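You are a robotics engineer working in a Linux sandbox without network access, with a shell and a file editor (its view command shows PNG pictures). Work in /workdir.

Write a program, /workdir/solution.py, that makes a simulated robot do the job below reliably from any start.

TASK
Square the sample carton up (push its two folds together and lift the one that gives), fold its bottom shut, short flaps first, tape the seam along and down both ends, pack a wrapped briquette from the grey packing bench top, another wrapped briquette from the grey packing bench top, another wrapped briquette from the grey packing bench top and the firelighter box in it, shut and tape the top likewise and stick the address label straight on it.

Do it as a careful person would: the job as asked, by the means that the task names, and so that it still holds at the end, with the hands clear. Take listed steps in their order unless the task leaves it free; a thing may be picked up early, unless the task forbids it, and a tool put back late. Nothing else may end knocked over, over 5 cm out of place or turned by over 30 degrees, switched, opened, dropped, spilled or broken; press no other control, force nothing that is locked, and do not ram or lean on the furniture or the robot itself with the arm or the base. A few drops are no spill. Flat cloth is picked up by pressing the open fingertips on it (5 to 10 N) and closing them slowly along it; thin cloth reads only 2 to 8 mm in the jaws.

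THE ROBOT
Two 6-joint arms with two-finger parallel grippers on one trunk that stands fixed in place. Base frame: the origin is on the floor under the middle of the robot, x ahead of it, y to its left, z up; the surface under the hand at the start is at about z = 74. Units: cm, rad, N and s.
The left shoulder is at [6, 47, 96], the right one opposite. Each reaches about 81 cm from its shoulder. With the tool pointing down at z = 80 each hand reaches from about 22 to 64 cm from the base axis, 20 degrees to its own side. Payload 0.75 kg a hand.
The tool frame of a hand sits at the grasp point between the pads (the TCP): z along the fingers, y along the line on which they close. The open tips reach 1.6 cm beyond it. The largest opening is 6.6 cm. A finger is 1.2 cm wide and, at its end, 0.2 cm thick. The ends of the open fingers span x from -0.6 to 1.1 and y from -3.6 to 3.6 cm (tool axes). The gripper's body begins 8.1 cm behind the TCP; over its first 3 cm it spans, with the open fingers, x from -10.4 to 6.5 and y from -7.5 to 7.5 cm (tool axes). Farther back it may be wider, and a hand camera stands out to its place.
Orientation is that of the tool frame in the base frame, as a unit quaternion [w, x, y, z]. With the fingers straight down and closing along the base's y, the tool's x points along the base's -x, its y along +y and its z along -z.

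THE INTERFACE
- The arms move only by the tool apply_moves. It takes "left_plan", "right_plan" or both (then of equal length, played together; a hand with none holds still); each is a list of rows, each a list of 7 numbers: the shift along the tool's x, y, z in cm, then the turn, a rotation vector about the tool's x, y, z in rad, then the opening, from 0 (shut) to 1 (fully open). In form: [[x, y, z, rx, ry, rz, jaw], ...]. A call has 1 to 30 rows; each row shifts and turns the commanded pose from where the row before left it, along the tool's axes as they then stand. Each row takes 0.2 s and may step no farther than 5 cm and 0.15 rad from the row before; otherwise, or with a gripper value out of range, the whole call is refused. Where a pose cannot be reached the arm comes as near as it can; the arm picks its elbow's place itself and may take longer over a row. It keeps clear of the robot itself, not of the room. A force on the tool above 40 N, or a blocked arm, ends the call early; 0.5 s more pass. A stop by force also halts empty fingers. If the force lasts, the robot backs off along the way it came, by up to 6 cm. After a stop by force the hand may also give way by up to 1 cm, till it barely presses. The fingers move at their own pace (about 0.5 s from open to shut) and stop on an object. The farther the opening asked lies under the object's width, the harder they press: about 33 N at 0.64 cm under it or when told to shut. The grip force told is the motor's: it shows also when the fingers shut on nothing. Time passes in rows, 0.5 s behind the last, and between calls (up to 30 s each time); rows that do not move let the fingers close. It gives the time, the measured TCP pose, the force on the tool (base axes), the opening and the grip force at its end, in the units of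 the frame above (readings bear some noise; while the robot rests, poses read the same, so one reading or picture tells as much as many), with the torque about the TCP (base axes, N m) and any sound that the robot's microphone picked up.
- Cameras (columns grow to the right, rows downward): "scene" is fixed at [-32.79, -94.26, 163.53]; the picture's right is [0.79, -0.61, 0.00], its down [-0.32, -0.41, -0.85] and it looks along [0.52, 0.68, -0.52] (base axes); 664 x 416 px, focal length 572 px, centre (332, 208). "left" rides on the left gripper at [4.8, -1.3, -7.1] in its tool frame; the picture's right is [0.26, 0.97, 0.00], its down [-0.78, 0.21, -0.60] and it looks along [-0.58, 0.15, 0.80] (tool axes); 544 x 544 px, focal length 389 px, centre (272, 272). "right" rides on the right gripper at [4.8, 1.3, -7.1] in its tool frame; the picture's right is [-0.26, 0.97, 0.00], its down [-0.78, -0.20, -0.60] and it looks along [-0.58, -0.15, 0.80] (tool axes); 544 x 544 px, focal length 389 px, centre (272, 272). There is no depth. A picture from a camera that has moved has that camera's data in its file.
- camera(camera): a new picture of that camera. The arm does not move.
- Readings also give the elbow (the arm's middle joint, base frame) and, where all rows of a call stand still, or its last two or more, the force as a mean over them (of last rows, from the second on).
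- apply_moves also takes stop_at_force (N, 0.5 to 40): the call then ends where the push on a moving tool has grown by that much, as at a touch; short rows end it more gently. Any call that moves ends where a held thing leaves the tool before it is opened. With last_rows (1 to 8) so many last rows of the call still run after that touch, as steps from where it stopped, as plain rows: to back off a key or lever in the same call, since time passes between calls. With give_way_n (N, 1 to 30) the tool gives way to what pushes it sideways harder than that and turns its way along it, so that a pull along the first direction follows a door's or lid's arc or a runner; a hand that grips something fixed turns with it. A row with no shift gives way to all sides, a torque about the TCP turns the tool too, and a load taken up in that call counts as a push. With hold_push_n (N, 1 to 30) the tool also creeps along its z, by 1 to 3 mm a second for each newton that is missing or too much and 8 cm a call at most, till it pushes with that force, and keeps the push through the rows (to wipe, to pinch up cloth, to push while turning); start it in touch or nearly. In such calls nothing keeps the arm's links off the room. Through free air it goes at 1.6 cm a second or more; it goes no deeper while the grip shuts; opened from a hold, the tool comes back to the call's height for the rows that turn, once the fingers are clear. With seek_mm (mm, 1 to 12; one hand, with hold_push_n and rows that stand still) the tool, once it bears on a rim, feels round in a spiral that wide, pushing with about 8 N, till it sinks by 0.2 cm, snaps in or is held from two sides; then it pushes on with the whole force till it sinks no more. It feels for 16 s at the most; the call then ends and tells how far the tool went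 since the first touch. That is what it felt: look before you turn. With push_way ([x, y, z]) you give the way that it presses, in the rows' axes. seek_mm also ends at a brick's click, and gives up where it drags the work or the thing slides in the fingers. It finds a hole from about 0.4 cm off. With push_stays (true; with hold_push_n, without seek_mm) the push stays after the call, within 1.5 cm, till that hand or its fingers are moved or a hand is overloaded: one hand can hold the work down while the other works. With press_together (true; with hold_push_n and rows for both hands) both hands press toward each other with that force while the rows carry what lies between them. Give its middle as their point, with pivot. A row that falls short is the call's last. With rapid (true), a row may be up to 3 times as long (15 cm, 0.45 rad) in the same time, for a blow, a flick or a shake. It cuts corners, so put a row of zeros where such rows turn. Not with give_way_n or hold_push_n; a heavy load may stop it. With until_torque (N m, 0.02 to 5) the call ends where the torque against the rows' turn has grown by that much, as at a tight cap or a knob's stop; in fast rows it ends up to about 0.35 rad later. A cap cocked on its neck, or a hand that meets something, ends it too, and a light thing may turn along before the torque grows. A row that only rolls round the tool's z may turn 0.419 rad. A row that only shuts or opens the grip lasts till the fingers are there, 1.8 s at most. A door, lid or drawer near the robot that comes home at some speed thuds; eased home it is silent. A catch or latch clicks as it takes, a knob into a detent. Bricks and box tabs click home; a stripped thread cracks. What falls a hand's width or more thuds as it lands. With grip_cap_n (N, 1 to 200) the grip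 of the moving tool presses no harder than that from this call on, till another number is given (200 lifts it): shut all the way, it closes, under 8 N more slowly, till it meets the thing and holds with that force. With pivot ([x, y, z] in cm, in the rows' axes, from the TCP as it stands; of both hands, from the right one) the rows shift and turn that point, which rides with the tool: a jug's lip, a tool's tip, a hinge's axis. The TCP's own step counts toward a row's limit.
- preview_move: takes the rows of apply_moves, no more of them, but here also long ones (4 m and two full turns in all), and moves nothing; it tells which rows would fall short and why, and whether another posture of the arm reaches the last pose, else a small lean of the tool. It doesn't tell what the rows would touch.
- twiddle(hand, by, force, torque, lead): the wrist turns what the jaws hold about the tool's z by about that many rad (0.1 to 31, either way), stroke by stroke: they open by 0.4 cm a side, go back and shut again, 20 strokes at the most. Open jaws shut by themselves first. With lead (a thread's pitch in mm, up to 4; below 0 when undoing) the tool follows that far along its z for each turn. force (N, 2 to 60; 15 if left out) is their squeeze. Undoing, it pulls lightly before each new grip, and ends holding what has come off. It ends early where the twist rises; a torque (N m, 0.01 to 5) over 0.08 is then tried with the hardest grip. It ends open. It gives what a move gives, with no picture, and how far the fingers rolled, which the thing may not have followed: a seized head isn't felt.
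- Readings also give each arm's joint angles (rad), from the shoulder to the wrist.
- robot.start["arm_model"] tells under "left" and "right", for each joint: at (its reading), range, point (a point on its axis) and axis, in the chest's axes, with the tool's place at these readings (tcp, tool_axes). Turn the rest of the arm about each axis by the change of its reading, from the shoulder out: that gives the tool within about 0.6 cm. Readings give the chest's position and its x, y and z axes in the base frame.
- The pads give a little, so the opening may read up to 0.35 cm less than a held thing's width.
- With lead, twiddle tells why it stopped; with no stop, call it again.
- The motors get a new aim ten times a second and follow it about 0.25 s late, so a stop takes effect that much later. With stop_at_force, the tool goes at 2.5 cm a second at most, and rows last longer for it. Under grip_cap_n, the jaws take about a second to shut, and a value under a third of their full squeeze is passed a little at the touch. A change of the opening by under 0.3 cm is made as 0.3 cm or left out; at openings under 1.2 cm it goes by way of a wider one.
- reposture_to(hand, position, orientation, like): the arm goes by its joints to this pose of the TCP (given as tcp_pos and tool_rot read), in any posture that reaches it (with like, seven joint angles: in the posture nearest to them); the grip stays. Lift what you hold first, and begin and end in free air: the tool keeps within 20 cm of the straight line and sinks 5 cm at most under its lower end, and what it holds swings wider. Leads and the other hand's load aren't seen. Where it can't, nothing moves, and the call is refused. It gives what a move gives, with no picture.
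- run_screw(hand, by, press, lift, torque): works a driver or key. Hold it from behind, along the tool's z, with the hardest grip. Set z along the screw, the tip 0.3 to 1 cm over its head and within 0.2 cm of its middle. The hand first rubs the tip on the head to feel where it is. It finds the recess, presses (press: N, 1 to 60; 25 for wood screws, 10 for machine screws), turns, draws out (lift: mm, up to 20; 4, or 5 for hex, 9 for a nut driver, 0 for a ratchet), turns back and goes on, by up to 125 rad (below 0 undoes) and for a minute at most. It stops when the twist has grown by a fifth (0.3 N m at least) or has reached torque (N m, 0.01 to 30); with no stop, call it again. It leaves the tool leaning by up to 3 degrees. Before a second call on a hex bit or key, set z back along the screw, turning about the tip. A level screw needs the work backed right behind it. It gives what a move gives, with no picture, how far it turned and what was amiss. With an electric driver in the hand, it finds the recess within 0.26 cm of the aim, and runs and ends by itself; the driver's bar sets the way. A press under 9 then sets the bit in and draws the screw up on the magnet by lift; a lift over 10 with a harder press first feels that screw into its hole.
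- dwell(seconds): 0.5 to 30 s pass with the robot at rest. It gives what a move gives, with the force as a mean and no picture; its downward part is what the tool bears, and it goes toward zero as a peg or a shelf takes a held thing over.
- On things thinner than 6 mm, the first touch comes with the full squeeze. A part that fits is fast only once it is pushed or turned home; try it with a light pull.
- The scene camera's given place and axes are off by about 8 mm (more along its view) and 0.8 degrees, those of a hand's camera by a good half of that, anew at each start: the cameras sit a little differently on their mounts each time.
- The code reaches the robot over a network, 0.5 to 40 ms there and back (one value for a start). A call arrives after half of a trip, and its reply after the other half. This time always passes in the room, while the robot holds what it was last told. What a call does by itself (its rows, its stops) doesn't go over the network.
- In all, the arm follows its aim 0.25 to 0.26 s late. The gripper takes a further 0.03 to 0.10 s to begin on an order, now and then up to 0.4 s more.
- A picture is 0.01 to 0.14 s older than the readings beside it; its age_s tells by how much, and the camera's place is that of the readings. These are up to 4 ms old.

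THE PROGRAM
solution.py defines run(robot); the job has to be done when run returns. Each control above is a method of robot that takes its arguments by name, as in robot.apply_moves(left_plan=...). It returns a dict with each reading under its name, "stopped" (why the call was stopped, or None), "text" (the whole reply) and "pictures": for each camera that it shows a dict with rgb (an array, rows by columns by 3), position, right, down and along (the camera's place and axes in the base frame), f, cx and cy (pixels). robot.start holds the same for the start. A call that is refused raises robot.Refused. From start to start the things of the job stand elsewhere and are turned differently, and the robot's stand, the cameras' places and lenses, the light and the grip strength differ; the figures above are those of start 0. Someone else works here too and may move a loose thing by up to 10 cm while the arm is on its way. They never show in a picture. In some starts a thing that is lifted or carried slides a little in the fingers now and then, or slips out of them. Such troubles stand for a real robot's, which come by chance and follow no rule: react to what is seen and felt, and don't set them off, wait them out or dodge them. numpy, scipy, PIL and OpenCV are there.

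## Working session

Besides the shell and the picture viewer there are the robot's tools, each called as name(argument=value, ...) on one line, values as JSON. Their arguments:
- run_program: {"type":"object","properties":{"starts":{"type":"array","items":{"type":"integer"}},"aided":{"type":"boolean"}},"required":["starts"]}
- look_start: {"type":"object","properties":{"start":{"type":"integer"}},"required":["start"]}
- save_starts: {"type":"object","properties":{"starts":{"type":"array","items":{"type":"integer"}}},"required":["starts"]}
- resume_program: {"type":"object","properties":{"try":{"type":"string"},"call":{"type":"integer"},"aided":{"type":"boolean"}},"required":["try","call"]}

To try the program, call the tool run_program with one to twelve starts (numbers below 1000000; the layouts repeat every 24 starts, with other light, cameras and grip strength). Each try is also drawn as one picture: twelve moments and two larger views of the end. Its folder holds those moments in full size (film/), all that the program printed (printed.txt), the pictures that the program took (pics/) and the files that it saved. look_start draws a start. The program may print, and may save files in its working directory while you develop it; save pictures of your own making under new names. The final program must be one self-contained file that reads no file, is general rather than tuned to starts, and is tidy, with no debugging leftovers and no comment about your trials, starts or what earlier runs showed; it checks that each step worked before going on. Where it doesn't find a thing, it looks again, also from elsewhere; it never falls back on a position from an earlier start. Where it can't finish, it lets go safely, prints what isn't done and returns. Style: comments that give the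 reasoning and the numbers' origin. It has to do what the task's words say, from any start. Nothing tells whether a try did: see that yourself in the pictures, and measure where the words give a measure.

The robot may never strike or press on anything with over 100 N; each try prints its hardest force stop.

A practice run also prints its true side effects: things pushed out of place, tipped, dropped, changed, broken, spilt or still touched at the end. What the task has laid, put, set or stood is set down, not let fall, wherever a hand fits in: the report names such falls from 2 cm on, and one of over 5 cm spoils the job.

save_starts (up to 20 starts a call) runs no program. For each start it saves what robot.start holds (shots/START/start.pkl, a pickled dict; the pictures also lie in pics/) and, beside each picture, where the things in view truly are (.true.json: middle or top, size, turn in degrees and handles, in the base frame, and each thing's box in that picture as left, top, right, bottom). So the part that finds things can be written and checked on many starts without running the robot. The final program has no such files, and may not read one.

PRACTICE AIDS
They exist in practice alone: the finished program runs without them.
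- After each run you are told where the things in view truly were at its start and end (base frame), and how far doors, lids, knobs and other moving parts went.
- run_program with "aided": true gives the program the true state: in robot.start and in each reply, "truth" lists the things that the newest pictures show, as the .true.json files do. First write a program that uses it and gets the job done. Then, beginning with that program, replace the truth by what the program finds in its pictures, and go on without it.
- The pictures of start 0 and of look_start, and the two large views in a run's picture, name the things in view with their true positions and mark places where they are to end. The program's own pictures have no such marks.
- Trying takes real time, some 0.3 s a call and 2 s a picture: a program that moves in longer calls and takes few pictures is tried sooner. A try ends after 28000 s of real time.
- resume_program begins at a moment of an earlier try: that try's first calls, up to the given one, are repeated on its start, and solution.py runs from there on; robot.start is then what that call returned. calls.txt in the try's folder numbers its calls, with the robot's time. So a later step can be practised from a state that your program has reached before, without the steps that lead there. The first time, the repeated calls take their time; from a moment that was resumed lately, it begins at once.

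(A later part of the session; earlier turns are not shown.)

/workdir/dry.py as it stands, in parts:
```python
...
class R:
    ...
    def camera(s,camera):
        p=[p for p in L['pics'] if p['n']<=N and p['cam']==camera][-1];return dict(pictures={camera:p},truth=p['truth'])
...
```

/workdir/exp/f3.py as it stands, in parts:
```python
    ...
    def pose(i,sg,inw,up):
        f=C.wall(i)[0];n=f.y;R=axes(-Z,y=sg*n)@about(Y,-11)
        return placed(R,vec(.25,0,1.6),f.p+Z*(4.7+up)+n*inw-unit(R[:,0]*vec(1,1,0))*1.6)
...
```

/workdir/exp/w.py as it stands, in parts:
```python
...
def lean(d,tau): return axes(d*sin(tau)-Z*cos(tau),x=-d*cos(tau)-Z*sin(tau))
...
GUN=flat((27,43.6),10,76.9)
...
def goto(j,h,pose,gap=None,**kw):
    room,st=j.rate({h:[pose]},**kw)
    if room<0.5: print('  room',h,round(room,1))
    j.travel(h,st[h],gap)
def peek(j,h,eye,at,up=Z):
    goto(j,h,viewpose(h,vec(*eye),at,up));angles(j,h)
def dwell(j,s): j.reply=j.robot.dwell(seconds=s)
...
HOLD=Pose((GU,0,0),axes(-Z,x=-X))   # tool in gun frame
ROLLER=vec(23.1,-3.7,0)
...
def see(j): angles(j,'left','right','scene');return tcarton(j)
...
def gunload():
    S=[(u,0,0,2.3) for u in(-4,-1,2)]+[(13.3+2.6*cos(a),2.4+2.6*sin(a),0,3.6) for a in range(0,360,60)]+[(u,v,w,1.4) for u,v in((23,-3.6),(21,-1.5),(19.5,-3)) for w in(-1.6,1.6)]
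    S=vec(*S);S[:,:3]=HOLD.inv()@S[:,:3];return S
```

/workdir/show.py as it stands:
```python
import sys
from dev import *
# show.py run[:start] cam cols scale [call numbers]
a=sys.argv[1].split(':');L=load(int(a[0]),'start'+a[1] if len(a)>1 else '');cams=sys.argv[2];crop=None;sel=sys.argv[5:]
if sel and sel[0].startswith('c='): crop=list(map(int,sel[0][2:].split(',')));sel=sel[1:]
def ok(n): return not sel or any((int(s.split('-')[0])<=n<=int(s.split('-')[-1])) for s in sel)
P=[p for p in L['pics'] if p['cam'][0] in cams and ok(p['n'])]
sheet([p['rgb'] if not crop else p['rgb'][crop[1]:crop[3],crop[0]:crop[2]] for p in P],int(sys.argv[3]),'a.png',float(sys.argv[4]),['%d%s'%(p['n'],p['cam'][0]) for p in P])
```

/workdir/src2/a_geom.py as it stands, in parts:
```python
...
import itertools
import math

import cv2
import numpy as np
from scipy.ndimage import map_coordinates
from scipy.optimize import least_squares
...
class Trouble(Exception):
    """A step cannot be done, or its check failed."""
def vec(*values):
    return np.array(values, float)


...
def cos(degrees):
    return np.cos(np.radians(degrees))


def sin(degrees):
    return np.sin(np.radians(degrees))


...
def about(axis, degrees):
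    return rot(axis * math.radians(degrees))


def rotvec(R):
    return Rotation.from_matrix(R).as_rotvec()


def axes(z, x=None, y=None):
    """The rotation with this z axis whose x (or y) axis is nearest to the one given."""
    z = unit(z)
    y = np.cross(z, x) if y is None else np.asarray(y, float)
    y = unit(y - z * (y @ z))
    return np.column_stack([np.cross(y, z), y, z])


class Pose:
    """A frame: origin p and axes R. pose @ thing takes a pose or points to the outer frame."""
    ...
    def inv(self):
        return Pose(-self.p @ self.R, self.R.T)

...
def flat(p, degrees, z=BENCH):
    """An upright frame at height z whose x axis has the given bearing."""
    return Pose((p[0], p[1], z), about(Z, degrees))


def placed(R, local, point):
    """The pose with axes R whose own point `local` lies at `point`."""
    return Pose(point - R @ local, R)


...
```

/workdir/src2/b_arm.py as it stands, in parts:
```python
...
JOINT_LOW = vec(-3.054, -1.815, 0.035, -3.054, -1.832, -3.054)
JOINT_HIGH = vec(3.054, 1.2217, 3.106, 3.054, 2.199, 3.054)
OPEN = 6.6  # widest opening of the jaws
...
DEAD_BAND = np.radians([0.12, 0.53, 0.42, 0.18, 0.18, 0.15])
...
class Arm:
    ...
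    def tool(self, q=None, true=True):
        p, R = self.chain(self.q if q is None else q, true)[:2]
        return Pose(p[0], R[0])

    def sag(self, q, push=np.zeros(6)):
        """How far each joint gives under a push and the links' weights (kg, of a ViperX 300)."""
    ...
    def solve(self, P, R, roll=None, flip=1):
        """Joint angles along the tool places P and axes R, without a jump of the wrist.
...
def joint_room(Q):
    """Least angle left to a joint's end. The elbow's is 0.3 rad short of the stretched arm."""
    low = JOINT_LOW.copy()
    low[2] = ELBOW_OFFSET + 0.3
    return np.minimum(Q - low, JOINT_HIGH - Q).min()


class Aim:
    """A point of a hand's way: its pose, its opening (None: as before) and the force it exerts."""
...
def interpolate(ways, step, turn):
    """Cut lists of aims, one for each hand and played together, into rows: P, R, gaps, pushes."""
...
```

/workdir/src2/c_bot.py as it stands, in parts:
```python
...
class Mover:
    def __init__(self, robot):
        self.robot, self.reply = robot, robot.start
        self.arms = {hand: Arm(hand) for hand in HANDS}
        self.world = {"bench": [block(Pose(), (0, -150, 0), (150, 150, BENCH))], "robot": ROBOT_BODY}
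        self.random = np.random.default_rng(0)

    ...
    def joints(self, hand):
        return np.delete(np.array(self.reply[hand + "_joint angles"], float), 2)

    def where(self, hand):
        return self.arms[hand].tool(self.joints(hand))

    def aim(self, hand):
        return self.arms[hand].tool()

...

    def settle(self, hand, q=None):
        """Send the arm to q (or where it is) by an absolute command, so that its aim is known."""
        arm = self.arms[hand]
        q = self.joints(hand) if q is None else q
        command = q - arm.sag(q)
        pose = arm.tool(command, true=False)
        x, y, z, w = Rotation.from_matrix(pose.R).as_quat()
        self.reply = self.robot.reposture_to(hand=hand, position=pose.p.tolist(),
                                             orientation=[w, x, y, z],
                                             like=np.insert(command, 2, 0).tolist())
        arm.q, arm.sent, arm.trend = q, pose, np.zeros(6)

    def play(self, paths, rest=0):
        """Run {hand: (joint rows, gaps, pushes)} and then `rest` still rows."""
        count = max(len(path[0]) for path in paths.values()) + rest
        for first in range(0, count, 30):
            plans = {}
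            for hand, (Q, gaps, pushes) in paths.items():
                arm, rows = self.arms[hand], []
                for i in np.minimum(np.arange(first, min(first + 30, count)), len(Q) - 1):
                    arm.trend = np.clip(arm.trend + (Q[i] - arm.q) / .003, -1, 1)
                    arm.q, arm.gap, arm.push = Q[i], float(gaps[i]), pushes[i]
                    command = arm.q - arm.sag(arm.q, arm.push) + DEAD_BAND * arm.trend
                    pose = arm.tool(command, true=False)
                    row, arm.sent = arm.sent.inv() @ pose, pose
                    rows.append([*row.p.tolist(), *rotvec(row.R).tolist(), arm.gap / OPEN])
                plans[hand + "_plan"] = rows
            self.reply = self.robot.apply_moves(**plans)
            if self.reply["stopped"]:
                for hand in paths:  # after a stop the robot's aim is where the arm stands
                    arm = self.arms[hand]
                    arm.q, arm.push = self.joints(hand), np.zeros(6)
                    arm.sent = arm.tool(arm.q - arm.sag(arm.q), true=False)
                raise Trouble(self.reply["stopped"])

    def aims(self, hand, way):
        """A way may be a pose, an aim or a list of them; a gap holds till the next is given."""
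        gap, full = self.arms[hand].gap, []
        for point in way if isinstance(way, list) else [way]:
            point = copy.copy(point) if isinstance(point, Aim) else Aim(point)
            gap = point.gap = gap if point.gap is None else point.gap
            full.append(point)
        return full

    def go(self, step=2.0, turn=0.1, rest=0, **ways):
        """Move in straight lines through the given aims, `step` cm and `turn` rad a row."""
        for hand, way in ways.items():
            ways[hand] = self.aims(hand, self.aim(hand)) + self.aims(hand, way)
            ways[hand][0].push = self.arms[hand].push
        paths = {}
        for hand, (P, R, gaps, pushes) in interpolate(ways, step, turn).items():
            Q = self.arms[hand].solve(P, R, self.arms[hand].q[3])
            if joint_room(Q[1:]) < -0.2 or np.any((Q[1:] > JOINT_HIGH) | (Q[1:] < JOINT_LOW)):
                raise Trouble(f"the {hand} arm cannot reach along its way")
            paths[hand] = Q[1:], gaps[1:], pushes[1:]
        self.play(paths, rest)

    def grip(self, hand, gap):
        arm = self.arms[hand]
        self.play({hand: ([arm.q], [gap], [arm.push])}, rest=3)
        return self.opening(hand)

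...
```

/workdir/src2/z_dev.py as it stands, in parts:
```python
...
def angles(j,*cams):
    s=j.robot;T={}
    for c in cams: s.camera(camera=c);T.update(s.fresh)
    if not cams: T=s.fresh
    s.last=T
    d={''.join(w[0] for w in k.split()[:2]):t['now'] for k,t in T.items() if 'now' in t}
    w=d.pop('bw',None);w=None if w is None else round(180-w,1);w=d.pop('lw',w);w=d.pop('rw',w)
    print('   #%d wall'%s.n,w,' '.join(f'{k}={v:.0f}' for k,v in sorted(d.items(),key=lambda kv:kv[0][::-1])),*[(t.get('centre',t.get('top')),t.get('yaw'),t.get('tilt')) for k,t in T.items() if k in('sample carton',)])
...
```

```bash
cd /workdir && cat >> exp/w.py <<'EOF'
def inhand(j,h='left'):
    # true pose of the gun in the tool frame
    t=j.robot.truth['red tape gun'];T=j.where(h).inv();a,b=T@t['handles'][0],T@t['centre'];N=HOLD.inv()
    R=Rotation.align_vectors([b-a],[N.R@vec(9.34,1.7,0)])[0].as_matrix();G=Pose(a,R@N.R)
    print('   inhand rot',np.degrees(rotvec(R)).round(1),'roller',G@ROLLER,'world',j.where(h)@(G@ROLLER));return G
def gunaim2(G,c,tilt,d,F=(0,0,0)):
    w=-np.cross(d,Z);R=about(w,tilt)@axes(w,x=-Z);T=placed(R,ROLLER,c)@G.inv()
    a=Aim(T,0,np.array(F,float),G@ROLLER);a.push+=Aim(T,0,3.5*Z,G@vec(11.5,1,0)).push;return a
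EOF
cat > exp/t4.py <<'EOF'
def main(j):
    C=j.carton;c=C.pose.p;d=C.pose.x;top=c+Z*5.25
    hold=lambda up,g,F=0:Aim(placed(lean(d,30),vec(.8,0,1.6),top-d*7+Z*up),g,-Z*F)
    goto(j,'right',hold(7,6.6).pose,6.6)
    j.go(right=[hold(3.2,6.6),hold(1.8,5.2,8),hold(0,4.6,18)],step=.6)
    j.go(left=j.aim('left')-Z*.75,step=.5);j.grip('left',0);j.world.pop('gun')
    j.go(left=j.aim('left')+Z*8);j.arms['left'].load=gunload();angles(j,'left');inhand(j)
    G=HOLD.inv()
    g=lambda s,up,tilt,F=(0,0,0):gunaim2(G,top+d*s+Z*(1.15+up),tilt,d,F)
    goto(j,'left',g(2,5,20).pose);j.go(left=g(2,3,20));angles(j,'left');G=inhand(j)
    for w in ([g(2,0,20),g(2,0,20,-8*Z)],[g(10,0,20,-8*Z)],[g(11.3,0,20,-8*Z),g(12.1,-.35,40,-5*Z-5*d),g(12.45,-1.15,65,-7*d),g(12.45,-6,75,-7*d)],[g(12.45,-6,40,-7*d)],[g(17,-6,50),g(17,5,40)]):
        j.go(left=w,step=.7);angles(j,'left','right','scene');inhand(j)
    j.go(right=[hold(0,4.6),hold(7,4.6)],step=1);see(j)
EOF
./go exp/t4.py 33 198 | tail -1
```

```text
KeyError: 'red tape gun'
```

resume_program(try="runs/033_start18", call=198, aided=true)

```text
start 18: the program crashed; ended at 465 s after 23 calls; force stops 0; side effects: order carton back bottom is still touched; order carton front bottom is still touched; order gun is still touched; picture: runs/034_start18/film.png
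truly, at the start (base frame, cm): wrapped briquette middle [27.0, -18.9, 75.9], turned 2.0 degrees; sample carton inside top [30.0, 21.5, 81.8], turned -90.0 degrees; wrapped briquette middle [27.0, -26.3, 75.9], turned 4.0 degrees; wrapped briquette middle [27.0, -11.5, 75.9], turned 0.0 degrees; firelighter box middle [46.0, -27.4, 75.5], turned 174.0 degrees; address label middle [44.5, -14.5, 81.5], turned -90.0 degrees; sample carton left wall middle [34.5, 25.0, 74.8], turned to 2.0 degrees (shut 90.0, open 0.0); sample carton left top flap middle [43.0, 25.0, 74.8], turned to 0.0 degrees (shut 90.0, open 0.0); sample carton front top flap middle [43.4, 21.5, 74.2], turned to 0.0 degrees (shut 90.0, open 0.0); sample carton back wall middle [34.5, 6.5, 75.1], turned to 178.0 degrees (shut 90.0, open 0.0); sample carton back top flap middle [43.4, 6.5, 75.1], turned to 0.0 degrees (shut 90.0, open 0.0); sample carton left bottom flap middle [26.0, 25.0, 74.8], turned to 0.0 degrees (shut 90.0, open 0.0); sample carton front bottom flap middle [25.6, 21.5, 74.2], turned to 0.0 degrees (shut 90.0, open 0.0); sample carton right wall middle [34.5, 3.0, 74.4], turned to 2.0 degrees (shut 90.0, open 0.0); sample carton back bottom flap middle [25.6, 6.5, 75.1], turned to 0.0 degrees (shut 90.0, open 0.0); label feeder middle [47.1, -14.5, 77.7], turned -90.0 degrees
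truly, at the end (base frame, cm): sample carton middle [27.7, 6.3, 86.6], turned -88.0 degrees; wrapped briquette middle [27.0, -18.9, 75.9], turned 2.0 degrees; sample carton inside top [35.4, 6.5, 91.1], turned -88.0 degrees; wrapped briquette middle [27.0, -26.3, 75.9], turned 4.0 degrees; wrapped briquette middle [27.0, -11.5, 75.9], turned 0.0 degrees; firelighter box middle [46.0, -27.4, 75.5], turned 174.0 degrees; address label middle [44.5, -14.5, 81.5], turned -90.0 degrees; sample carton right bottom flap middle [35.6, -0.9, 91.0], turned to 94.1 degrees (shut 90.0, open 0.0); red tape gun middle [35.2, 30.0, 98.0], turned -89.0 degrees; sample carton right wall middle [35.7, -4.7, 86.6], turned to 89.6 degrees (shut 90.0, open 0.0); sample carton front bottom flap middle [31.5, 6.4, 91.7], turned to 90.6 degrees (shut 90.0, open 0.0); sample carton back bottom flap middle [39.2, 6.5, 91.7], turned to 90.6 degrees (shut 90.0, open 0.0); sample carton back wall middle [43.1, 6.6, 86.6], turned to 90.4 degrees (shut 90.0, open 0.0); sample carton left bottom flap middle [35.2, 13.8, 91.0], turned to 94.4 degrees (shut 90.0, open 0.0); sample carton right top flap middle [35.7, -4.7, 78.1], turned to -0.0 degrees (shut 90.0, open 0.0); sample carton front top flap middle [28.0, 6.3, 77.8], turned to 4.0 degrees (shut 90.0, open 0.0)
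truly, parts that move: sample carton left wall turns from 90 (shut) to 0 (open) degrees: 2 at the start, 2 to 89.8 on the way, 89.7 at the end; sample carton left top flap turns from 90 (shut) to 0 (open) degrees: 0 at the start, 0 to 0 on the way, 0 at the end; sample carton front top flap turns from 90 (shut) to 0 (open) degrees: 0 at the start, -0.7 to 5 on the way, 4 at the end; sample carton back wall turns from 90 (shut) to 0 (open) degrees: 178 at the start, 90 to 178 on the way, 90.4 at the end; sample carton back top flap turns from 90 (shut) to 0 (open) degrees: 0 at the start, 0 to 2.6 on the way, 2.6 at the end; sample carton left bottom flap turns from 90 (shut) to 0 (open) degrees: 0 at the start, 0 to 94.4 on the way, 94.4 at the end; sample carton front bottom flap turns from 90 (shut) to 0 (open) degrees: 0 at the start, 0 to 90.6 on the way, 90.6 at the end; sample carton right wall turns from 90 (shut) to 0 (open) degrees: 2 at the start, 2 to 90 on the way, 89.6 at the end
#199 r [ 36.1  -0.8 100.7] d [ 0.  -0.1  0.1] r0.2 F [-4. -4. -2.] g 6.56  
#200 r [36.1 -0.8 93.7] d [ 0.  -0.3 -0.3] r0.8 F [ 1. -1. 22.] g 4.48  
#201 l [31.9 44.5 76.1] d [-0.3  0.1 -0.2] r0.4 F [-1. -0.  1.] g 5.52  
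#202 l [31.9 44.5 76.1] d [-0.3  0.  -0.2] r0.5 F [-0.  0.  6.] g 2.16  
#203 l [31.9 44.5 84.1] d [-0.3  0.  -0.5] r1.1 F [ 0. -0. -9.] g 2.16  
   #204 wall 89.9 bb=90 fb=90 lb=91 rb=91 ft=-1 rt=-0 ([28.4, 6.1, 86.6], -88.0, 90)
   inhand rot [ 3.9 21.7 -0.8] roller [-17.85  -3.58   5.85] world [49.72 44.12 77.5 ]
  room left 0.3
#205 l [ 40.3  15.7 111.5] d [-0.1  0.  -0.8] r1.7 F [-1.  4. -5.] g 2.16  
#206 l [ 35.7  11.  116.3] d [ 0.1  0.3 -0.8] r1.6 F [-2.  6. -4.] g 2.16  
#207 l [ 35.7  11.  114.3] d [0.2 0.4 0.6] r1.5 F [2. 0. 0.] g 2.16  
   #208 wall 89.9 bb=90 fb=90 lb=91 rb=91 ft=-1 rt=-0 ([28.4, 6.1, 86.6], -88.0, 90)
   inhand rot [ 6.3 34.5 -2. ] roller [-16.24  -3.6    9.71] world [45.75  9.13 98.47]
#209 l [ 36.5  11.2 112.1] d [2.  1.7 0.5] r6.4 F [10. -2.  1.] g 2.24  
   #212 wall 89.8 bb=90 fb=91 lb=94 rb=94 ft=5 rt=-0 ([27.6, 6.1, 86.6], -88.0, 90)
   inhand rot [ 6.7 36.9 -4.9] roller [-15.87  -2.65  10.61] world [39.05  7.75 93.98]
#213 l [ 36.3  19.2 112. ] d [-0.2 -0.2 -0.2] r1.6 F [ 2. -3.  4.] g 2.24  {'heard': 'rip, rip'}
   #216 wall 89.7 bb=91 fb=91 lb=94 rb=94 ft=5 rt=-0 ([27.6, 6.3, 86.6], -88.0, 90)
   inhand rot [ 6.6 36.3 -5.4] roller [-15.91  -2.51  10.39] world [35.84 14.53 93.24]
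#217 l [ 35.9  34.7 101.3] d [-0.1 -0.8  0.5] r5.8 F [0. 0. 2.] g 2.16  {'heard': 'rip'}
#218 l [35.8 36.  95.5] d [-0.1 -0.7  0.6] r8.3 F [1. 1. 5.] g 2.32  
   #221 wall 89.6 bb=91 fb=91 lb=94 rb=94 ft=4 rt=-0 ([27.7, 6.3, 86.6], -88.0, 90)
   inhand rot [  6.3  34.6 -10.7] roller [-16.52  -0.71  10.09] world [34.64 16.26 92.76]
Traceback (most recent call last):
  File "solution.py", line 629, in run
    main(j)
    ~~~~^^^
  File "solution.py", line 743, in main
    j.go(left=w,step=.7);angles(j,'left','right','scene');inhand(j)
    ~~~~^^^^^^^^^^^^^^^^
  File "solution.py", line 385, in go
    raise Trouble(f"the {hand} arm cannot reach along its way")
<run_path>.Trouble: the left arm cannot reach along its way
```

```bash
cd /workdir && python3 show.py 34 r 3 0.7 203-240
```

```text
(no output)
```

View /workdir/tmp/a.png

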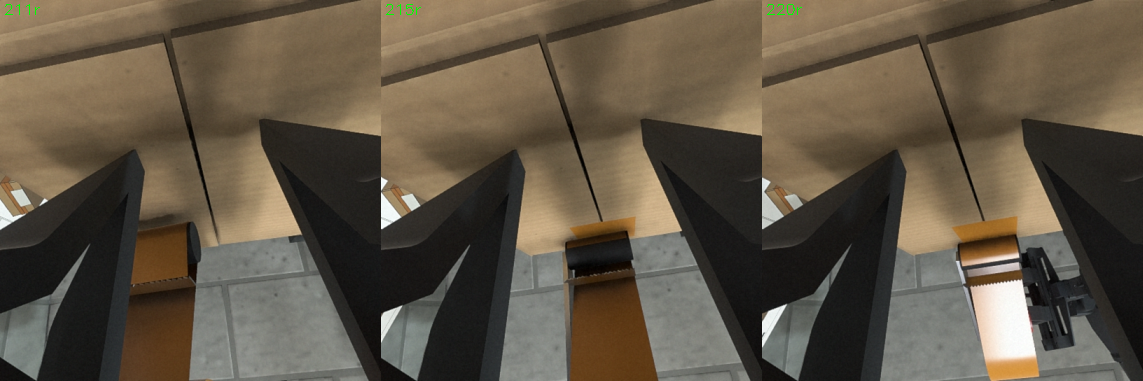

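```bash
cd /workdir && cat > exp/g1.py <<'EOF'
def main(j):
    j.robot.verbose=False
    peek(j,'left',(38,46,104),(38,46,76),-Y)
    peek(j,'left',(48,22,88),(42,44,77),-Z) if 0 else None
    j.world.pop('gun')
    for u,dz,t in((5,.4,0),(5.5,.9,0),(6,1.4,0),(6.6,.5,20),(7,.5,35)):
        T=j.robot.truth.get('red tape gun');G=flat(T['handles'][0],T['yaw'],76.9) if T else GUN
        g=G@Pose((u,0,dz),axes((sin(t),0,-cos(t)),x=-X))
        j.go(left=[Aim(g+Z*6,5.5),g],step=1.5,rest=2);print(u,dz,t,'at',G.inv()@j.where('left').p,j.grip('left',0))
        j.go(left=g+Z*10)
        for k in range(2):
            j.robot.camera(camera='left');print('  tilt',j.robot.truth.get('red tape gun',{}).get('tilt'));dwell(j,8)
        j.go(left=g);j.grip('left',5.5);j.go(left=g+Z*6);j.robot.camera(camera='left')
EOF
./go exp/g1.py 33 197 | tail -1
```

```text
dry ok 254
```

resume_program(try="runs/033_start18", call=197, aided=true)

```text
start 18: the program ran to its end; ended at 570 s after 57 calls; force stops 0; side effects: none; picture: runs/035_start18/film.png
truly, at the start (base frame, cm): wrapped briquette middle [27.0, -18.9, 75.9], turned 2.0 degrees; sample carton inside top [30.0, 21.5, 81.8], turned -90.0 degrees; wrapped briquette middle [27.0, -26.3, 75.9], turned 4.0 degrees; wrapped briquette middle [27.0, -11.5, 75.9], turned 0.0 degrees; firelighter box middle [46.0, -27.4, 75.5], turned 174.0 degrees; address label middle [44.5, -14.5, 81.5], turned -90.0 degrees; sample carton left wall middle [34.5, 25.0, 74.8], turned to 2.0 degrees (shut 90.0, open 0.0); sample carton left top flap middle [43.0, 25.0, 74.8], turned to 0.0 degrees (shut 90.0, open 0.0); sample carton front top flap middle [43.4, 21.5, 74.2], turned to 0.0 degrees (shut 90.0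, open 0.0); sample carton back wall middle [34.5, 6.5, 75.1], turned to 178.0 degrees (shut 90.0, open 0.0); sample carton back top flap middle [43.4, 6.5, 75.1], turned to 0.0 degrees (shut 90.0, open 0.0); sample carton left bottom flap middle [26.0, 25.0, 74.8], turned to 0.0 degrees (shut 90.0, open 0.0); sample carton front bottom flap middle [25.6, 21.5, 74.2], turned to 0.0 degrees (shut 90.0, open 0.0); sample carton right wall middle [34.5, 3.0, 74.4], turned to 2.0 degrees (shut 90.0, open 0.0); sample carton back bottom flap middle [25.6, 6.5, 75.1], turned to 0.0 degrees (shut 90.0, open 0.0); label feeder middle [47.1, -14.5, 77.7], turned -90.0 degrees
truly, at the end (base frame, cm): sample carton middle [28.2, 6.1, 86.6], turned -88.0 degrees; wrapped briquette middle [27.0, -18.9, 75.9], turned 2.0 degrees; wrapped briquette middle [27.0, -26.3, 75.9], turned 4.0 degrees; wrapped briquette middle [27.0, -11.5, 75.9], turned 0.0 degrees; firelighter box middle [46.0, -27.4, 75.5], turned 174.0 degrees; address label middle [44.5, -14.5, 81.5], turned -90.0 degrees; sample carton front bottom flap middle [31.2, 6.1, 94.0], turned to 53.1 degrees (shut 90.0, open 0.0); red tape gun middle [35.5, 47.2, 76.9], turned 11.0 degrees; sample carton right bottom flap middle [36.1, -1.1, 91.5], turned to 87.3 degrees (shut 90.0, open 0.0); sample carton back bottom flap middle [40.5, 6.4, 94.0], turned to 53.3 degrees (shut 90.0, open 0.0); sample carton left bottom flap middle [35.7, 13.6, 91.2], turned to 91.2 degrees (shut 90.0, open 0.0); sample carton right wall middle [36.2, -4.9, 86.6], turned to 90.0 degrees (shut 90.0, open 0.0); sample carton back wall middle [43.5, 6.5, 86.6], turned to 90.0 degrees (shut 90.0, open 0.0); sample carton front top flap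 middle [28.2, 6.1, 77.8], turned to 0.7 degrees (shut 90.0, open 0.0); sample carton right top flap middle [36.2, -4.9, 78.2], turned to -0.0 degrees (shut 90.0, open 0.0); label feeder middle [47.1, -14.5, 77.7], turned -90.0 degrees
truly, parts that move: sample carton left wall turns from 90 (shut) to 0 (open) degrees: 2 at the start, 2 to 2 on the way, 2 at the end; sample carton left top flap turns from 90 (shut) to 0 (open) degrees: 0 at the start, 0 to 0 on the way, 0 at the end; sample carton front top flap turns from 90 (shut) to 0 (open) degrees: 0 at the start, 0 to 0.7 on the way, 0.7 at the end; sample carton back wall turns from 90 (shut) to 0 (open) degrees: 178 at the start, 90 to 178 on the way, 90 at the end; sample carton back top flap turns from 90 (shut) to 0 (open) degrees: 0 at the start, 0 to 1.1 on the way, 1.1 at the end; sample carton left bottom flap turns from 90 (shut) to 0 (open) degrees: 0 at the start, 0 to 91.2 on the way, 91.2 at the end; sample carton front bottom flap turns from 90 (shut) to 0 (open) degrees: 0 at the start, 0 to 53.1 on the way, 53.1 at the end; sample carton right wall turns from 90 (shut) to 0 (open) degrees: 2 at the start, 2 to 90 on the way, 90 at the end
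   #199 wall 90.0 bb=53 fb=53 lb=91 rb=87 ft=1 rt=-0 ([28.2, 6.1, 86.6], -88.0, 90)
5 0.4 0 at [4.93 0.   0.39] 2.16
  tilt 24
  tilt 24
5.5 0.9 0 at [5.51 0.14 0.75] 2.16
  tilt 2
  tilt 2
6 1.4 0 at [6.01 0.02 1.31] 2.16
  tilt 1
  tilt 0
6.6 0.5 20 at [ 6.43 -0.12  0.41] 2.16
  tilt 0
  tilt 0
#244 l [33.6 45.1 77.4] d [ 0. -0.  6.] r3.3 F [1. 1. 1.] g 5.48  {'left hand out of reach, approached as far as the arm can': "row 3 (row 3: the arm can't take that pose from this posture; short by 0.4 cm and 0.035 rad)"}
7 0.5 35 at [ 7.03 -0.04  6.49] 0.0
  tilt 0
  tilt 0
```

```bash
cd /workdir && python3 show.py 35 l 2 1.3 198-206
```

```text
(no output)
```

View /workdir/tmp/a.png

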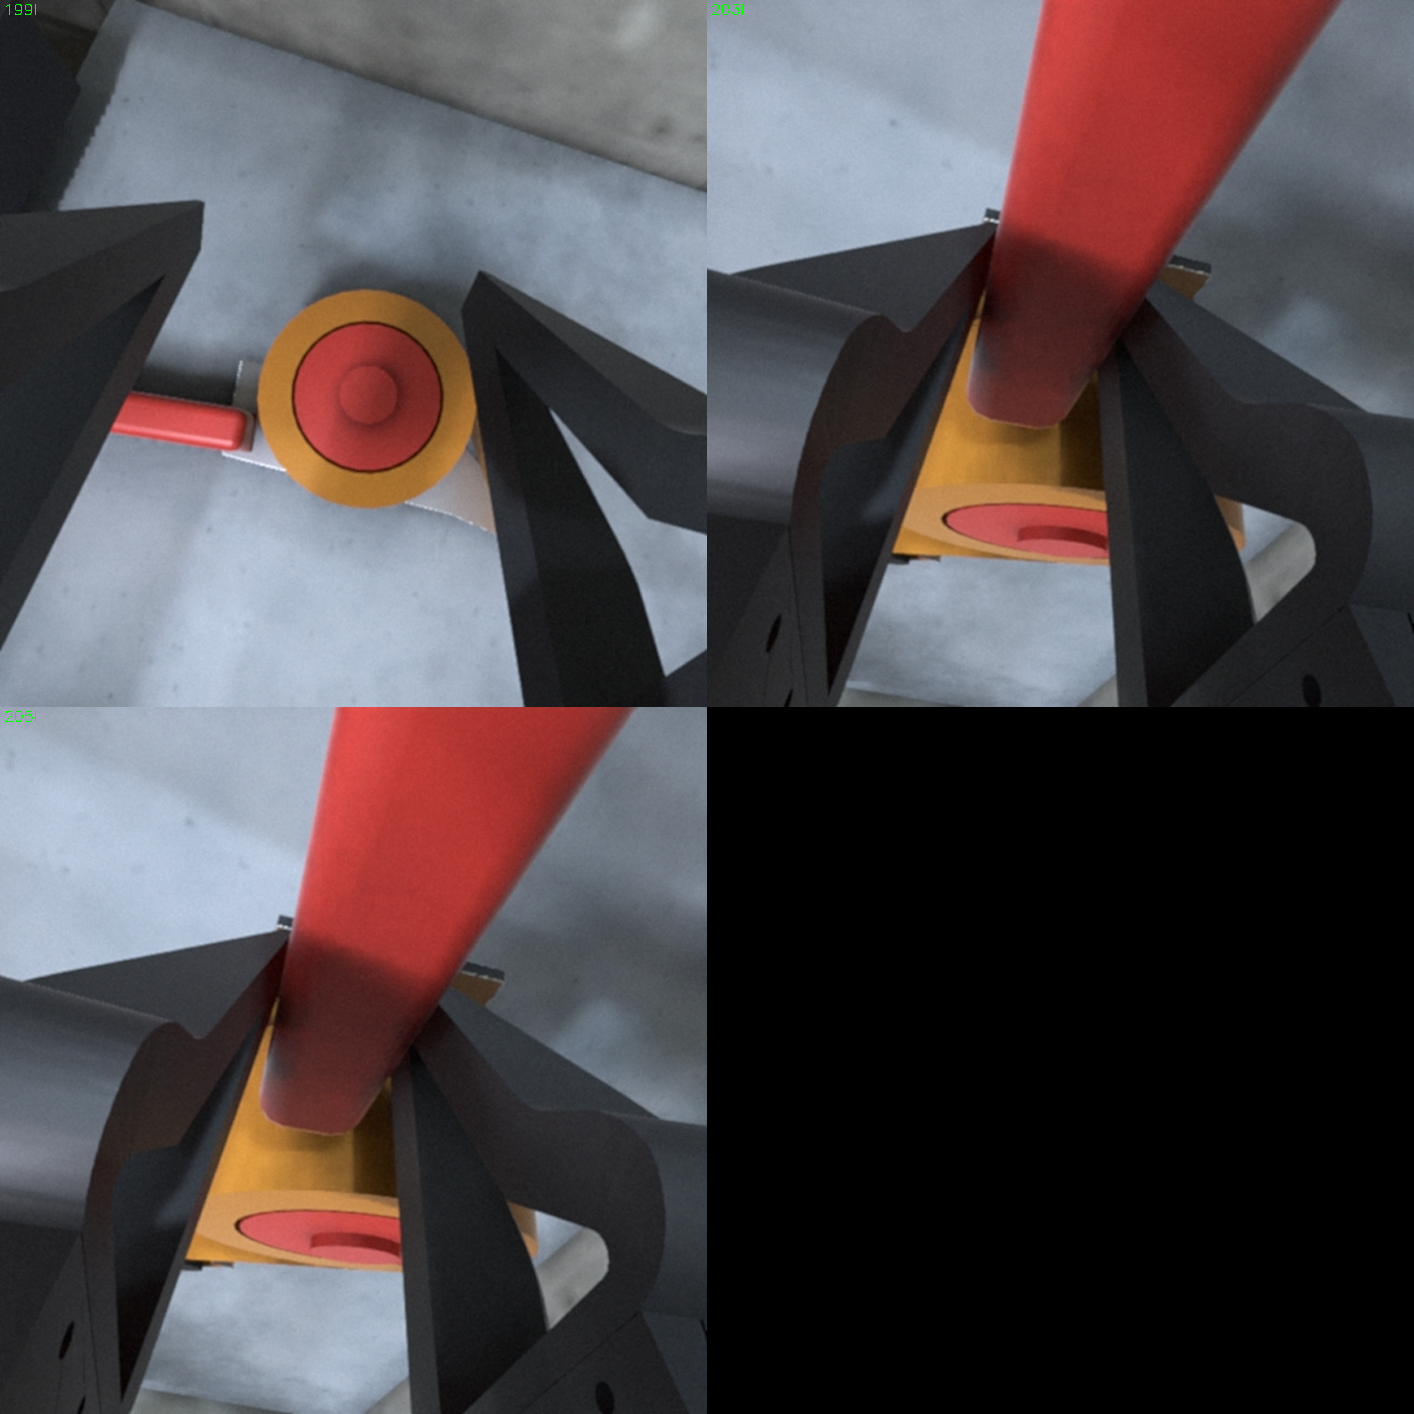

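```bash
cd /workdir && cat > exp/t4.py <<'EOF'
HOLD=Pose((6.6,0,.6),axes((sin(20),0,-cos(20)),x=-X))
def main(j):
    C=j.carton;c=C.pose.p;d=C.pose.x;top=c+Z*5.25
    hold=lambda up,g,F=0:Aim(placed(lean(d,30),vec(.8,0,1.6),top-d*7+Z*up),g,-Z*F)
    goto(j,'right',hold(7,6.6).pose,6.6)
    j.go(right=[hold(3.2,6.6),hold(1.8,5.2,8),hold(0,4.6,16)],step=.6)
    g=GUN@HOLD
    j.go(left=[g+Z*6,g],step=1.5,rest=2);j.grip('left',0);j.world.pop('gun')
    j.go(left=j.aim('left')+Z*8);j.arms['left'].load=gunload();angles(j,'left');G=inhand(j)
    g=lambda s,up,tilt,F=(0,0,0):gunaim2(G,top+d*s+Z*(1.15+up),tilt,d,F)
    goto(j,'left',g(2,5,15).pose);j.go(left=g(2,2,15));angles(j,'left');G=j.G=inhand(j)
    f=5
    for w in ([g(2,0,15),g(2,0,15,-f*Z)],[g(6,0,0,-f*Z)],[g(11,0,0,-f*Z)],[g(12.5,0,20,-f*Z)],[g(13.5,-.3,45,-f*Z*.7)],[g(13.3,-1.5,75,-f*d)],[g(12.45,-6,80,-f*d)],[g(12.45,-6,60,-f*d)],[g(12.45,-6,40,-f*d)],[g(17,-6,50),g(17,5,40)]):
        j.go(left=w,step=.7);j.robot.camera(camera='right');inhand(j)
    j.go(right=[hold(0,4.6),hold(7,4.6)],step=1);see(j)
EOF
sed -i "s/t=j.robot.truth\['red tape gun'\];T=j.where/t=j.robot.truth.get('red tape gun')\n    if not t or not j.robot.verbose: return HOLD.inv()\n    T=j.where/" exp/w.py
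./go exp/t4.py 33 197 | tail -2
```

```text
   carton [35.87  6.28 86.64] x 91.6 z [-0. -0. -1.] 90.0 [53. 91. 53. 87.] [ 1.  0.  1. -0.]
dry ok 231
```

```bash
cd /workdir && python3 - <<'EOF'
s=open('src2/c_bot.py').read()
i=s.index('    def play(');k=s.index('    def aims(')
s=s[:i]+'''    def play(self, paths, rest=0):
        """Run {hand: (joint rows, gaps, pushes)} and then `rest` still rows."""
        first, count = 0, max(len(path[0]) for path in paths.values()) + rest
        self.heard = ""
        while first < count:
            plans = {}
            for hand, (Q, gaps, pushes) in paths.items():
                arm, rows = self.arms[hand], []
                for i in np.minimum(np.arange(first, min(first + 30, count)), len(Q) - 1):
                    arm.trend = np.clip(arm.trend + (Q[i] - arm.q) / .003, -1, 1)
                    arm.q, arm.gap, arm.push = Q[i], float(gaps[i]), pushes[i]
                    command = arm.q - arm.sag(arm.q, arm.push) + DEAD_BAND * arm.trend
                    pose = arm.tool(command, true=False)
                    row, arm.sent = arm.sent.inv() @ pose, pose
                    rows.append([*row.p.tolist(), *rotvec(row.R).tolist(), arm.gap / OPEN])
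                plans[hand + "_plan"] = rows
            self.reply = self.robot.apply_moves(**plans)
            self.heard += str(self.reply.get("heard", ""))
            if self.reply["stopped"]:
                for hand in paths:  # after a stop the robot's aim is where the arm stands
                    arm = self.arms[hand]
                    arm.q, arm.push = self.joints(hand), np.zeros(6)
                    arm.sent = arm.tool(arm.q - arm.sag(arm.q), true=False)
                raise Trouble(self.reply["stopped"])
            # The robot gives up on a row that rolls a nearly straight wrist. Going there by the
            # joints gets past it.
            short = [re.search(r"\\d+", str(note)) for key, note in self.reply.items()
                     if "out of reach" in key]
            first += int(short[0].group()) + 1 if short else 30
            for hand, (Q, _, pushes) in paths.items() if short else ():
                i = min(first, len(Q)) - 1
                self.settle(hand, Q[i], pushes[i])

'''+s[k:]
s=s.replace("def settle(self, hand, q=None):","def settle(self, hand, q=None, push=np.zeros(6)):").replace("command = q - arm.sag(q)\n","command = q - arm.sag(q, push)\n").replace("arm.q, arm.sent, arm.trend = q, pose, np.zeros(6)","arm.q, arm.push, arm.sent, arm.trend = q, push, pose, np.zeros(6)")
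i=s.index("        paths = {}\n        for hand, (P, R, gaps, pushes)");k=s.index("    def grip(")
s=s[:i]+'''        paths, cuts = {}, 1
        for hand, (P, R, gaps, pushes) in interpolate(ways, step, turn).items():
            Q = self.arms[hand].solve(P, R, self.arms[hand].q[3])
            if joint_room(Q[1:]) < -0.2 or np.any((Q[1:] > JOINT_HIGH) | (Q[1:] < JOINT_LOW)):
                raise Trouble(f"the {hand} arm cannot reach along its way")
            paths[hand] = Q, gaps, pushes
            cuts = np.maximum(cuts, np.ceil(np.abs(np.diff(Q, axis=0)).max(1) / .2))
        times = np.r_[0, np.cumsum(cuts)]  # no joint is to turn by more than 0.2 rad in a row
        self.play({hand: [interp1d(times, column, axis=0)(np.arange(1, times[-1] + 1))
                          for column in path] for hand, path in paths.items()}, rest)

'''+s[k:]
s=s.replace("        self.random =","        self.heard = \"\"  # the sounds of the last move\n        self.random =")
open('src2/c_bot.py','w').write(s)
s=open('src2/a_geom.py').read()
s=s.replace("import math\n","import math\nimport re\n").replace("from scipy.ndimage","from scipy.interpolate import interp1d\nfrom scipy.ndimage")
open('src2/a_geom.py','w').write(s)
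EOF
./go exp/t4.py 33 197 | tail -1
```

```text
dry ok 231
```

resume_program(try="runs/033_start18", call=197, aided=true)

```text
start 18: the program crashed; ended at 463 s after 20 calls; force stops 0; side effects: order carton back bottom is still touched; order carton front bottom is still touched; order gun is still touched; picture: runs/036_start18/film.png
truly, at the start (base frame, cm): wrapped briquette middle [27.0, -18.9, 75.9], turned 2.0 degrees; sample carton inside top [30.0, 21.5, 81.8], turned -90.0 degrees; wrapped briquette middle [27.0, -26.3, 75.9], turned 4.0 degrees; wrapped briquette middle [27.0, -11.5, 75.9], turned 0.0 degrees; firelighter box middle [46.0, -27.4, 75.5], turned 174.0 degrees; address label middle [44.5, -14.5, 81.5], turned -90.0 degrees; sample carton left wall middle [34.5, 25.0, 74.8], turned to 2.0 degrees (shut 90.0, open 0.0); sample carton left top flap middle [43.0, 25.0, 74.8], turned to 0.0 degrees (shut 90.0, open 0.0); sample carton front top flap middle [43.4, 21.5, 74.2], turned to 0.0 degrees (shut 90.0, open 0.0); sample carton back wall middle [34.5, 6.5, 75.1], turned to 178.0 degrees (shut 90.0, open 0.0); sample carton back top flap middle [43.4, 6.5, 75.1], turned to 0.0 degrees (shut 90.0, open 0.0); sample carton left bottom flap middle [26.0, 25.0, 74.8], turned to 0.0 degrees (shut 90.0, open 0.0); sample carton front bottom flap middle [25.6, 21.5, 74.2], turned to 0.0 degrees (shut 90.0, open 0.0); sample carton right wall middle [34.5, 3.0, 74.4], turned to 2.0 degrees (shut 90.0, open 0.0); sample carton back bottom flap middle [25.6, 6.5, 75.1], turned to 0.0 degrees (shut 90.0, open 0.0); label feeder middle [47.1, -14.5, 77.7], turned -90.0 degrees
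truly, at the end (base frame, cm): sample carton middle [28.0, 6.1, 86.6], turned -88.0 degrees; wrapped briquette middle [27.0, -18.9, 75.9], turned 2.0 degrees; sample carton inside top [35.6, 6.3, 91.1], turned -88.0 degrees; wrapped briquette middle [27.0, -26.3, 75.9], turned 4.0 degrees; wrapped briquette middle [27.0, -11.5, 75.9], turned 0.0 degrees; firelighter box middle [46.0, -27.4, 75.5], turned 174.0 degrees; address label middle [44.5, -14.5, 81.5], turned -90.0 degrees; sample carton right bottom flap middle [35.9, -1.1, 91.1], turned to 93.4 degrees (shut 90.0, open 0.0); red tape gun middle [35.7, 25.8, 105.5], turned -85.0 degrees; sample carton right wall middle [36.1, -4.9, 86.6], turned to 89.4 degrees (shut 90.0, open 0.0); sample carton front bottom flap middle [31.8, 6.2, 91.7], turned to 90.6 degrees (shut 90.0, open 0.0); sample carton back bottom flap middle [39.5, 6.4, 91.7], turned to 90.5 degrees (shut 90.0, open 0.0); sample carton back wall middle [43.3, 6.5, 86.6], turned to 90.6 degrees (shut 90.0, open 0.0); sample carton left bottom flap middle [35.4, 13.7, 91.0], turned to 94.1 degrees (shut 90.0, open 0.0); sample carton right top flap middle [36.0, -4.9, 78.1], turned to -0.0 degrees (shut 90.0, open 0.0); sample carton front top flap middle [28.1, 6.1, 77.8], turned to 2.2 degrees (shut 90.0, open 0.0)
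truly, parts that move: sample carton left wall turns from 90 (shut) to 0 (open) degrees: 2 at the start, 2 to 2 on the way, 2 at the end; sample carton left top flap turns from 90 (shut) to 0 (open) degrees: 0 at the start, 0 to 0 on the way, 0 at the end; sample carton front top flap turns from 90 (shut) to 0 (open) degrees: 0 at the start, -0.3 to 4 on the way, 2.2 at the end; sample carton back wall turns from 90 (shut) to 0 (open) degrees: 178 at the start, 90 to 178 on the way, 90.6 at the end; sample carton back top flap turns from 90 (shut) to 0 (open) degrees: 0 at the start, 0 to 0 on the way, 0 at the end; sample carton left bottom flap turns from 90 (shut) to 0 (open) degrees: 0 at the start, 0 to 94.1 on the way, 94.1 at the end; sample carton front bottom flap turns from 90 (shut) to 0 (open) degrees: 0 at the start, 0 to 90.6 on the way, 90.6 at the end; sample carton right wall turns from 90 (shut) to 0 (open) degrees: 2 at the start, 2 to 90 on the way, 89.4 at the end
#198 r [ 36.1  -0.8 100.7] d [ 0.1 -0.1  0.2] r0.3 F [-4. -4. -2.] g 6.56  
#199 r [36.1 -0.8 93.7] d [-0.1 -0.3 -0.2] r0.6 F [-0. -0. 19.] g 4.48  
#200 l [33.5 44.7 77.5] d [-0.2 -0.1 -0.1] r0.6 F [ 1. -0.  0.] g 5.52  
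#201 l [33.5 44.7 77.5] d [-0.2 -0.1 -0.1] r0.6 F [1. 0. 3.] g 2.16  
#202 l [33.5 44.7 85.5] d [-0.4  0.1 -0.5] r1.1 F [ 0.  0. -7.] g 2.16  
   #203 wall 89.6 bb=90 fb=90 lb=91 rb=90 ft=-0 rt=-0 ([28.3, 6.0, 86.6], -88.0, 90)
   inhand rot [-0.2 -0.6 -0.3] roller [-15.59  -3.54   6.06] world [50.18 44.31 84.3 ]
  room left 0.4
#204 l [ 37.6  10.2 118.3] d [0.6 0.4 0. ] r1.3 F [ 2. -0.  2.] g 2.16  
#205 l [ 35.3   9.1 115.1] d [1.3 1.1 0.3] r3.1 F [3. 2. 1.] g 2.16  
#206 l [ 35.3   9.1 112.1] d [1.4 1.1 1.2] r4.0 F [4. 2. 4.] g 2.16  
   #207 wall 89.7 bb=90 fb=90 lb=91 rb=91 ft=1 rt=-0 ([28.2, 6.0, 86.6], -88.0, 90)
   inhand rot [ 3.3 22.6 -2.9] roller [-12.48  -3.44  11.87] world [43.99  9.25 97.42]
#208 l [ 35.2   9.2 110.6] d [2.3 1.7 0.9] r6.8 F [8. 2. 0.] g 2.24  
   inhand rot [ 3.2 25.4 -4.8] roller [-11.91  -3.    12.64] world [39.37  8.55 94.09]
#210 l [ 35.3   8.6 110.2] d [2.3 1.7 0.7] r6.9 F [6. 5. 3.] g 2.32  
   inhand rot [ 2.7 25.1 -6.1] roller [-11.85  -2.55  12.71] world [39.08 12.12 93.46]
#212 l [ 35.1  13.6 110.2] d [ 0.2 -0.  -0.1] r1.0 F [ 2. -3.  2.] g 2.16  
   inhand rot [ 4.  24.5 -2. ] roller [-11.75  -3.84  12.36] world [36.73 17.84 93.25]
#214 l [ 34.9  21.2 110.4] d [-0.1 -0.1 -0.9] r1.8 F [ 2. -4. -3.] g 2.16  
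   inhand rot [ 4.  24.1 -1.8] roller [-11.86  -3.8   12.35] world [35.87 19.45 92.05]
#216 l [ 34.7  29.3 107.4] d [ 0.1  0.  -0.6] r2.4 F [ 3. -2. -4.] g 2.16  
   inhand rot [ 3.9 24.2 -2.2] roller [-11.9   -3.74  12.32] world [36.22 20.62 91.66]
Traceback (most recent call last):
  File "solution.py", line 645, in run
    main(j)
    ~~~~^^^
  File "solution.py", line 763, in main
    j.go(left=w,step=.7);j.robot.camera(camera='right');inhand(j)
    ~~~~^^^^^^^^^^^^^^^^
  File "solution.py", line 398, in go
    raise Trouble(f"the {hand} arm cannot reach along its way")
<run_path>.Trouble: the left arm cannot reach along its way
```

```bash
cd /workdir && python3 show.py 36 r 4 1 c=150,200,450,500 203-250
```

```text
(no output)
```

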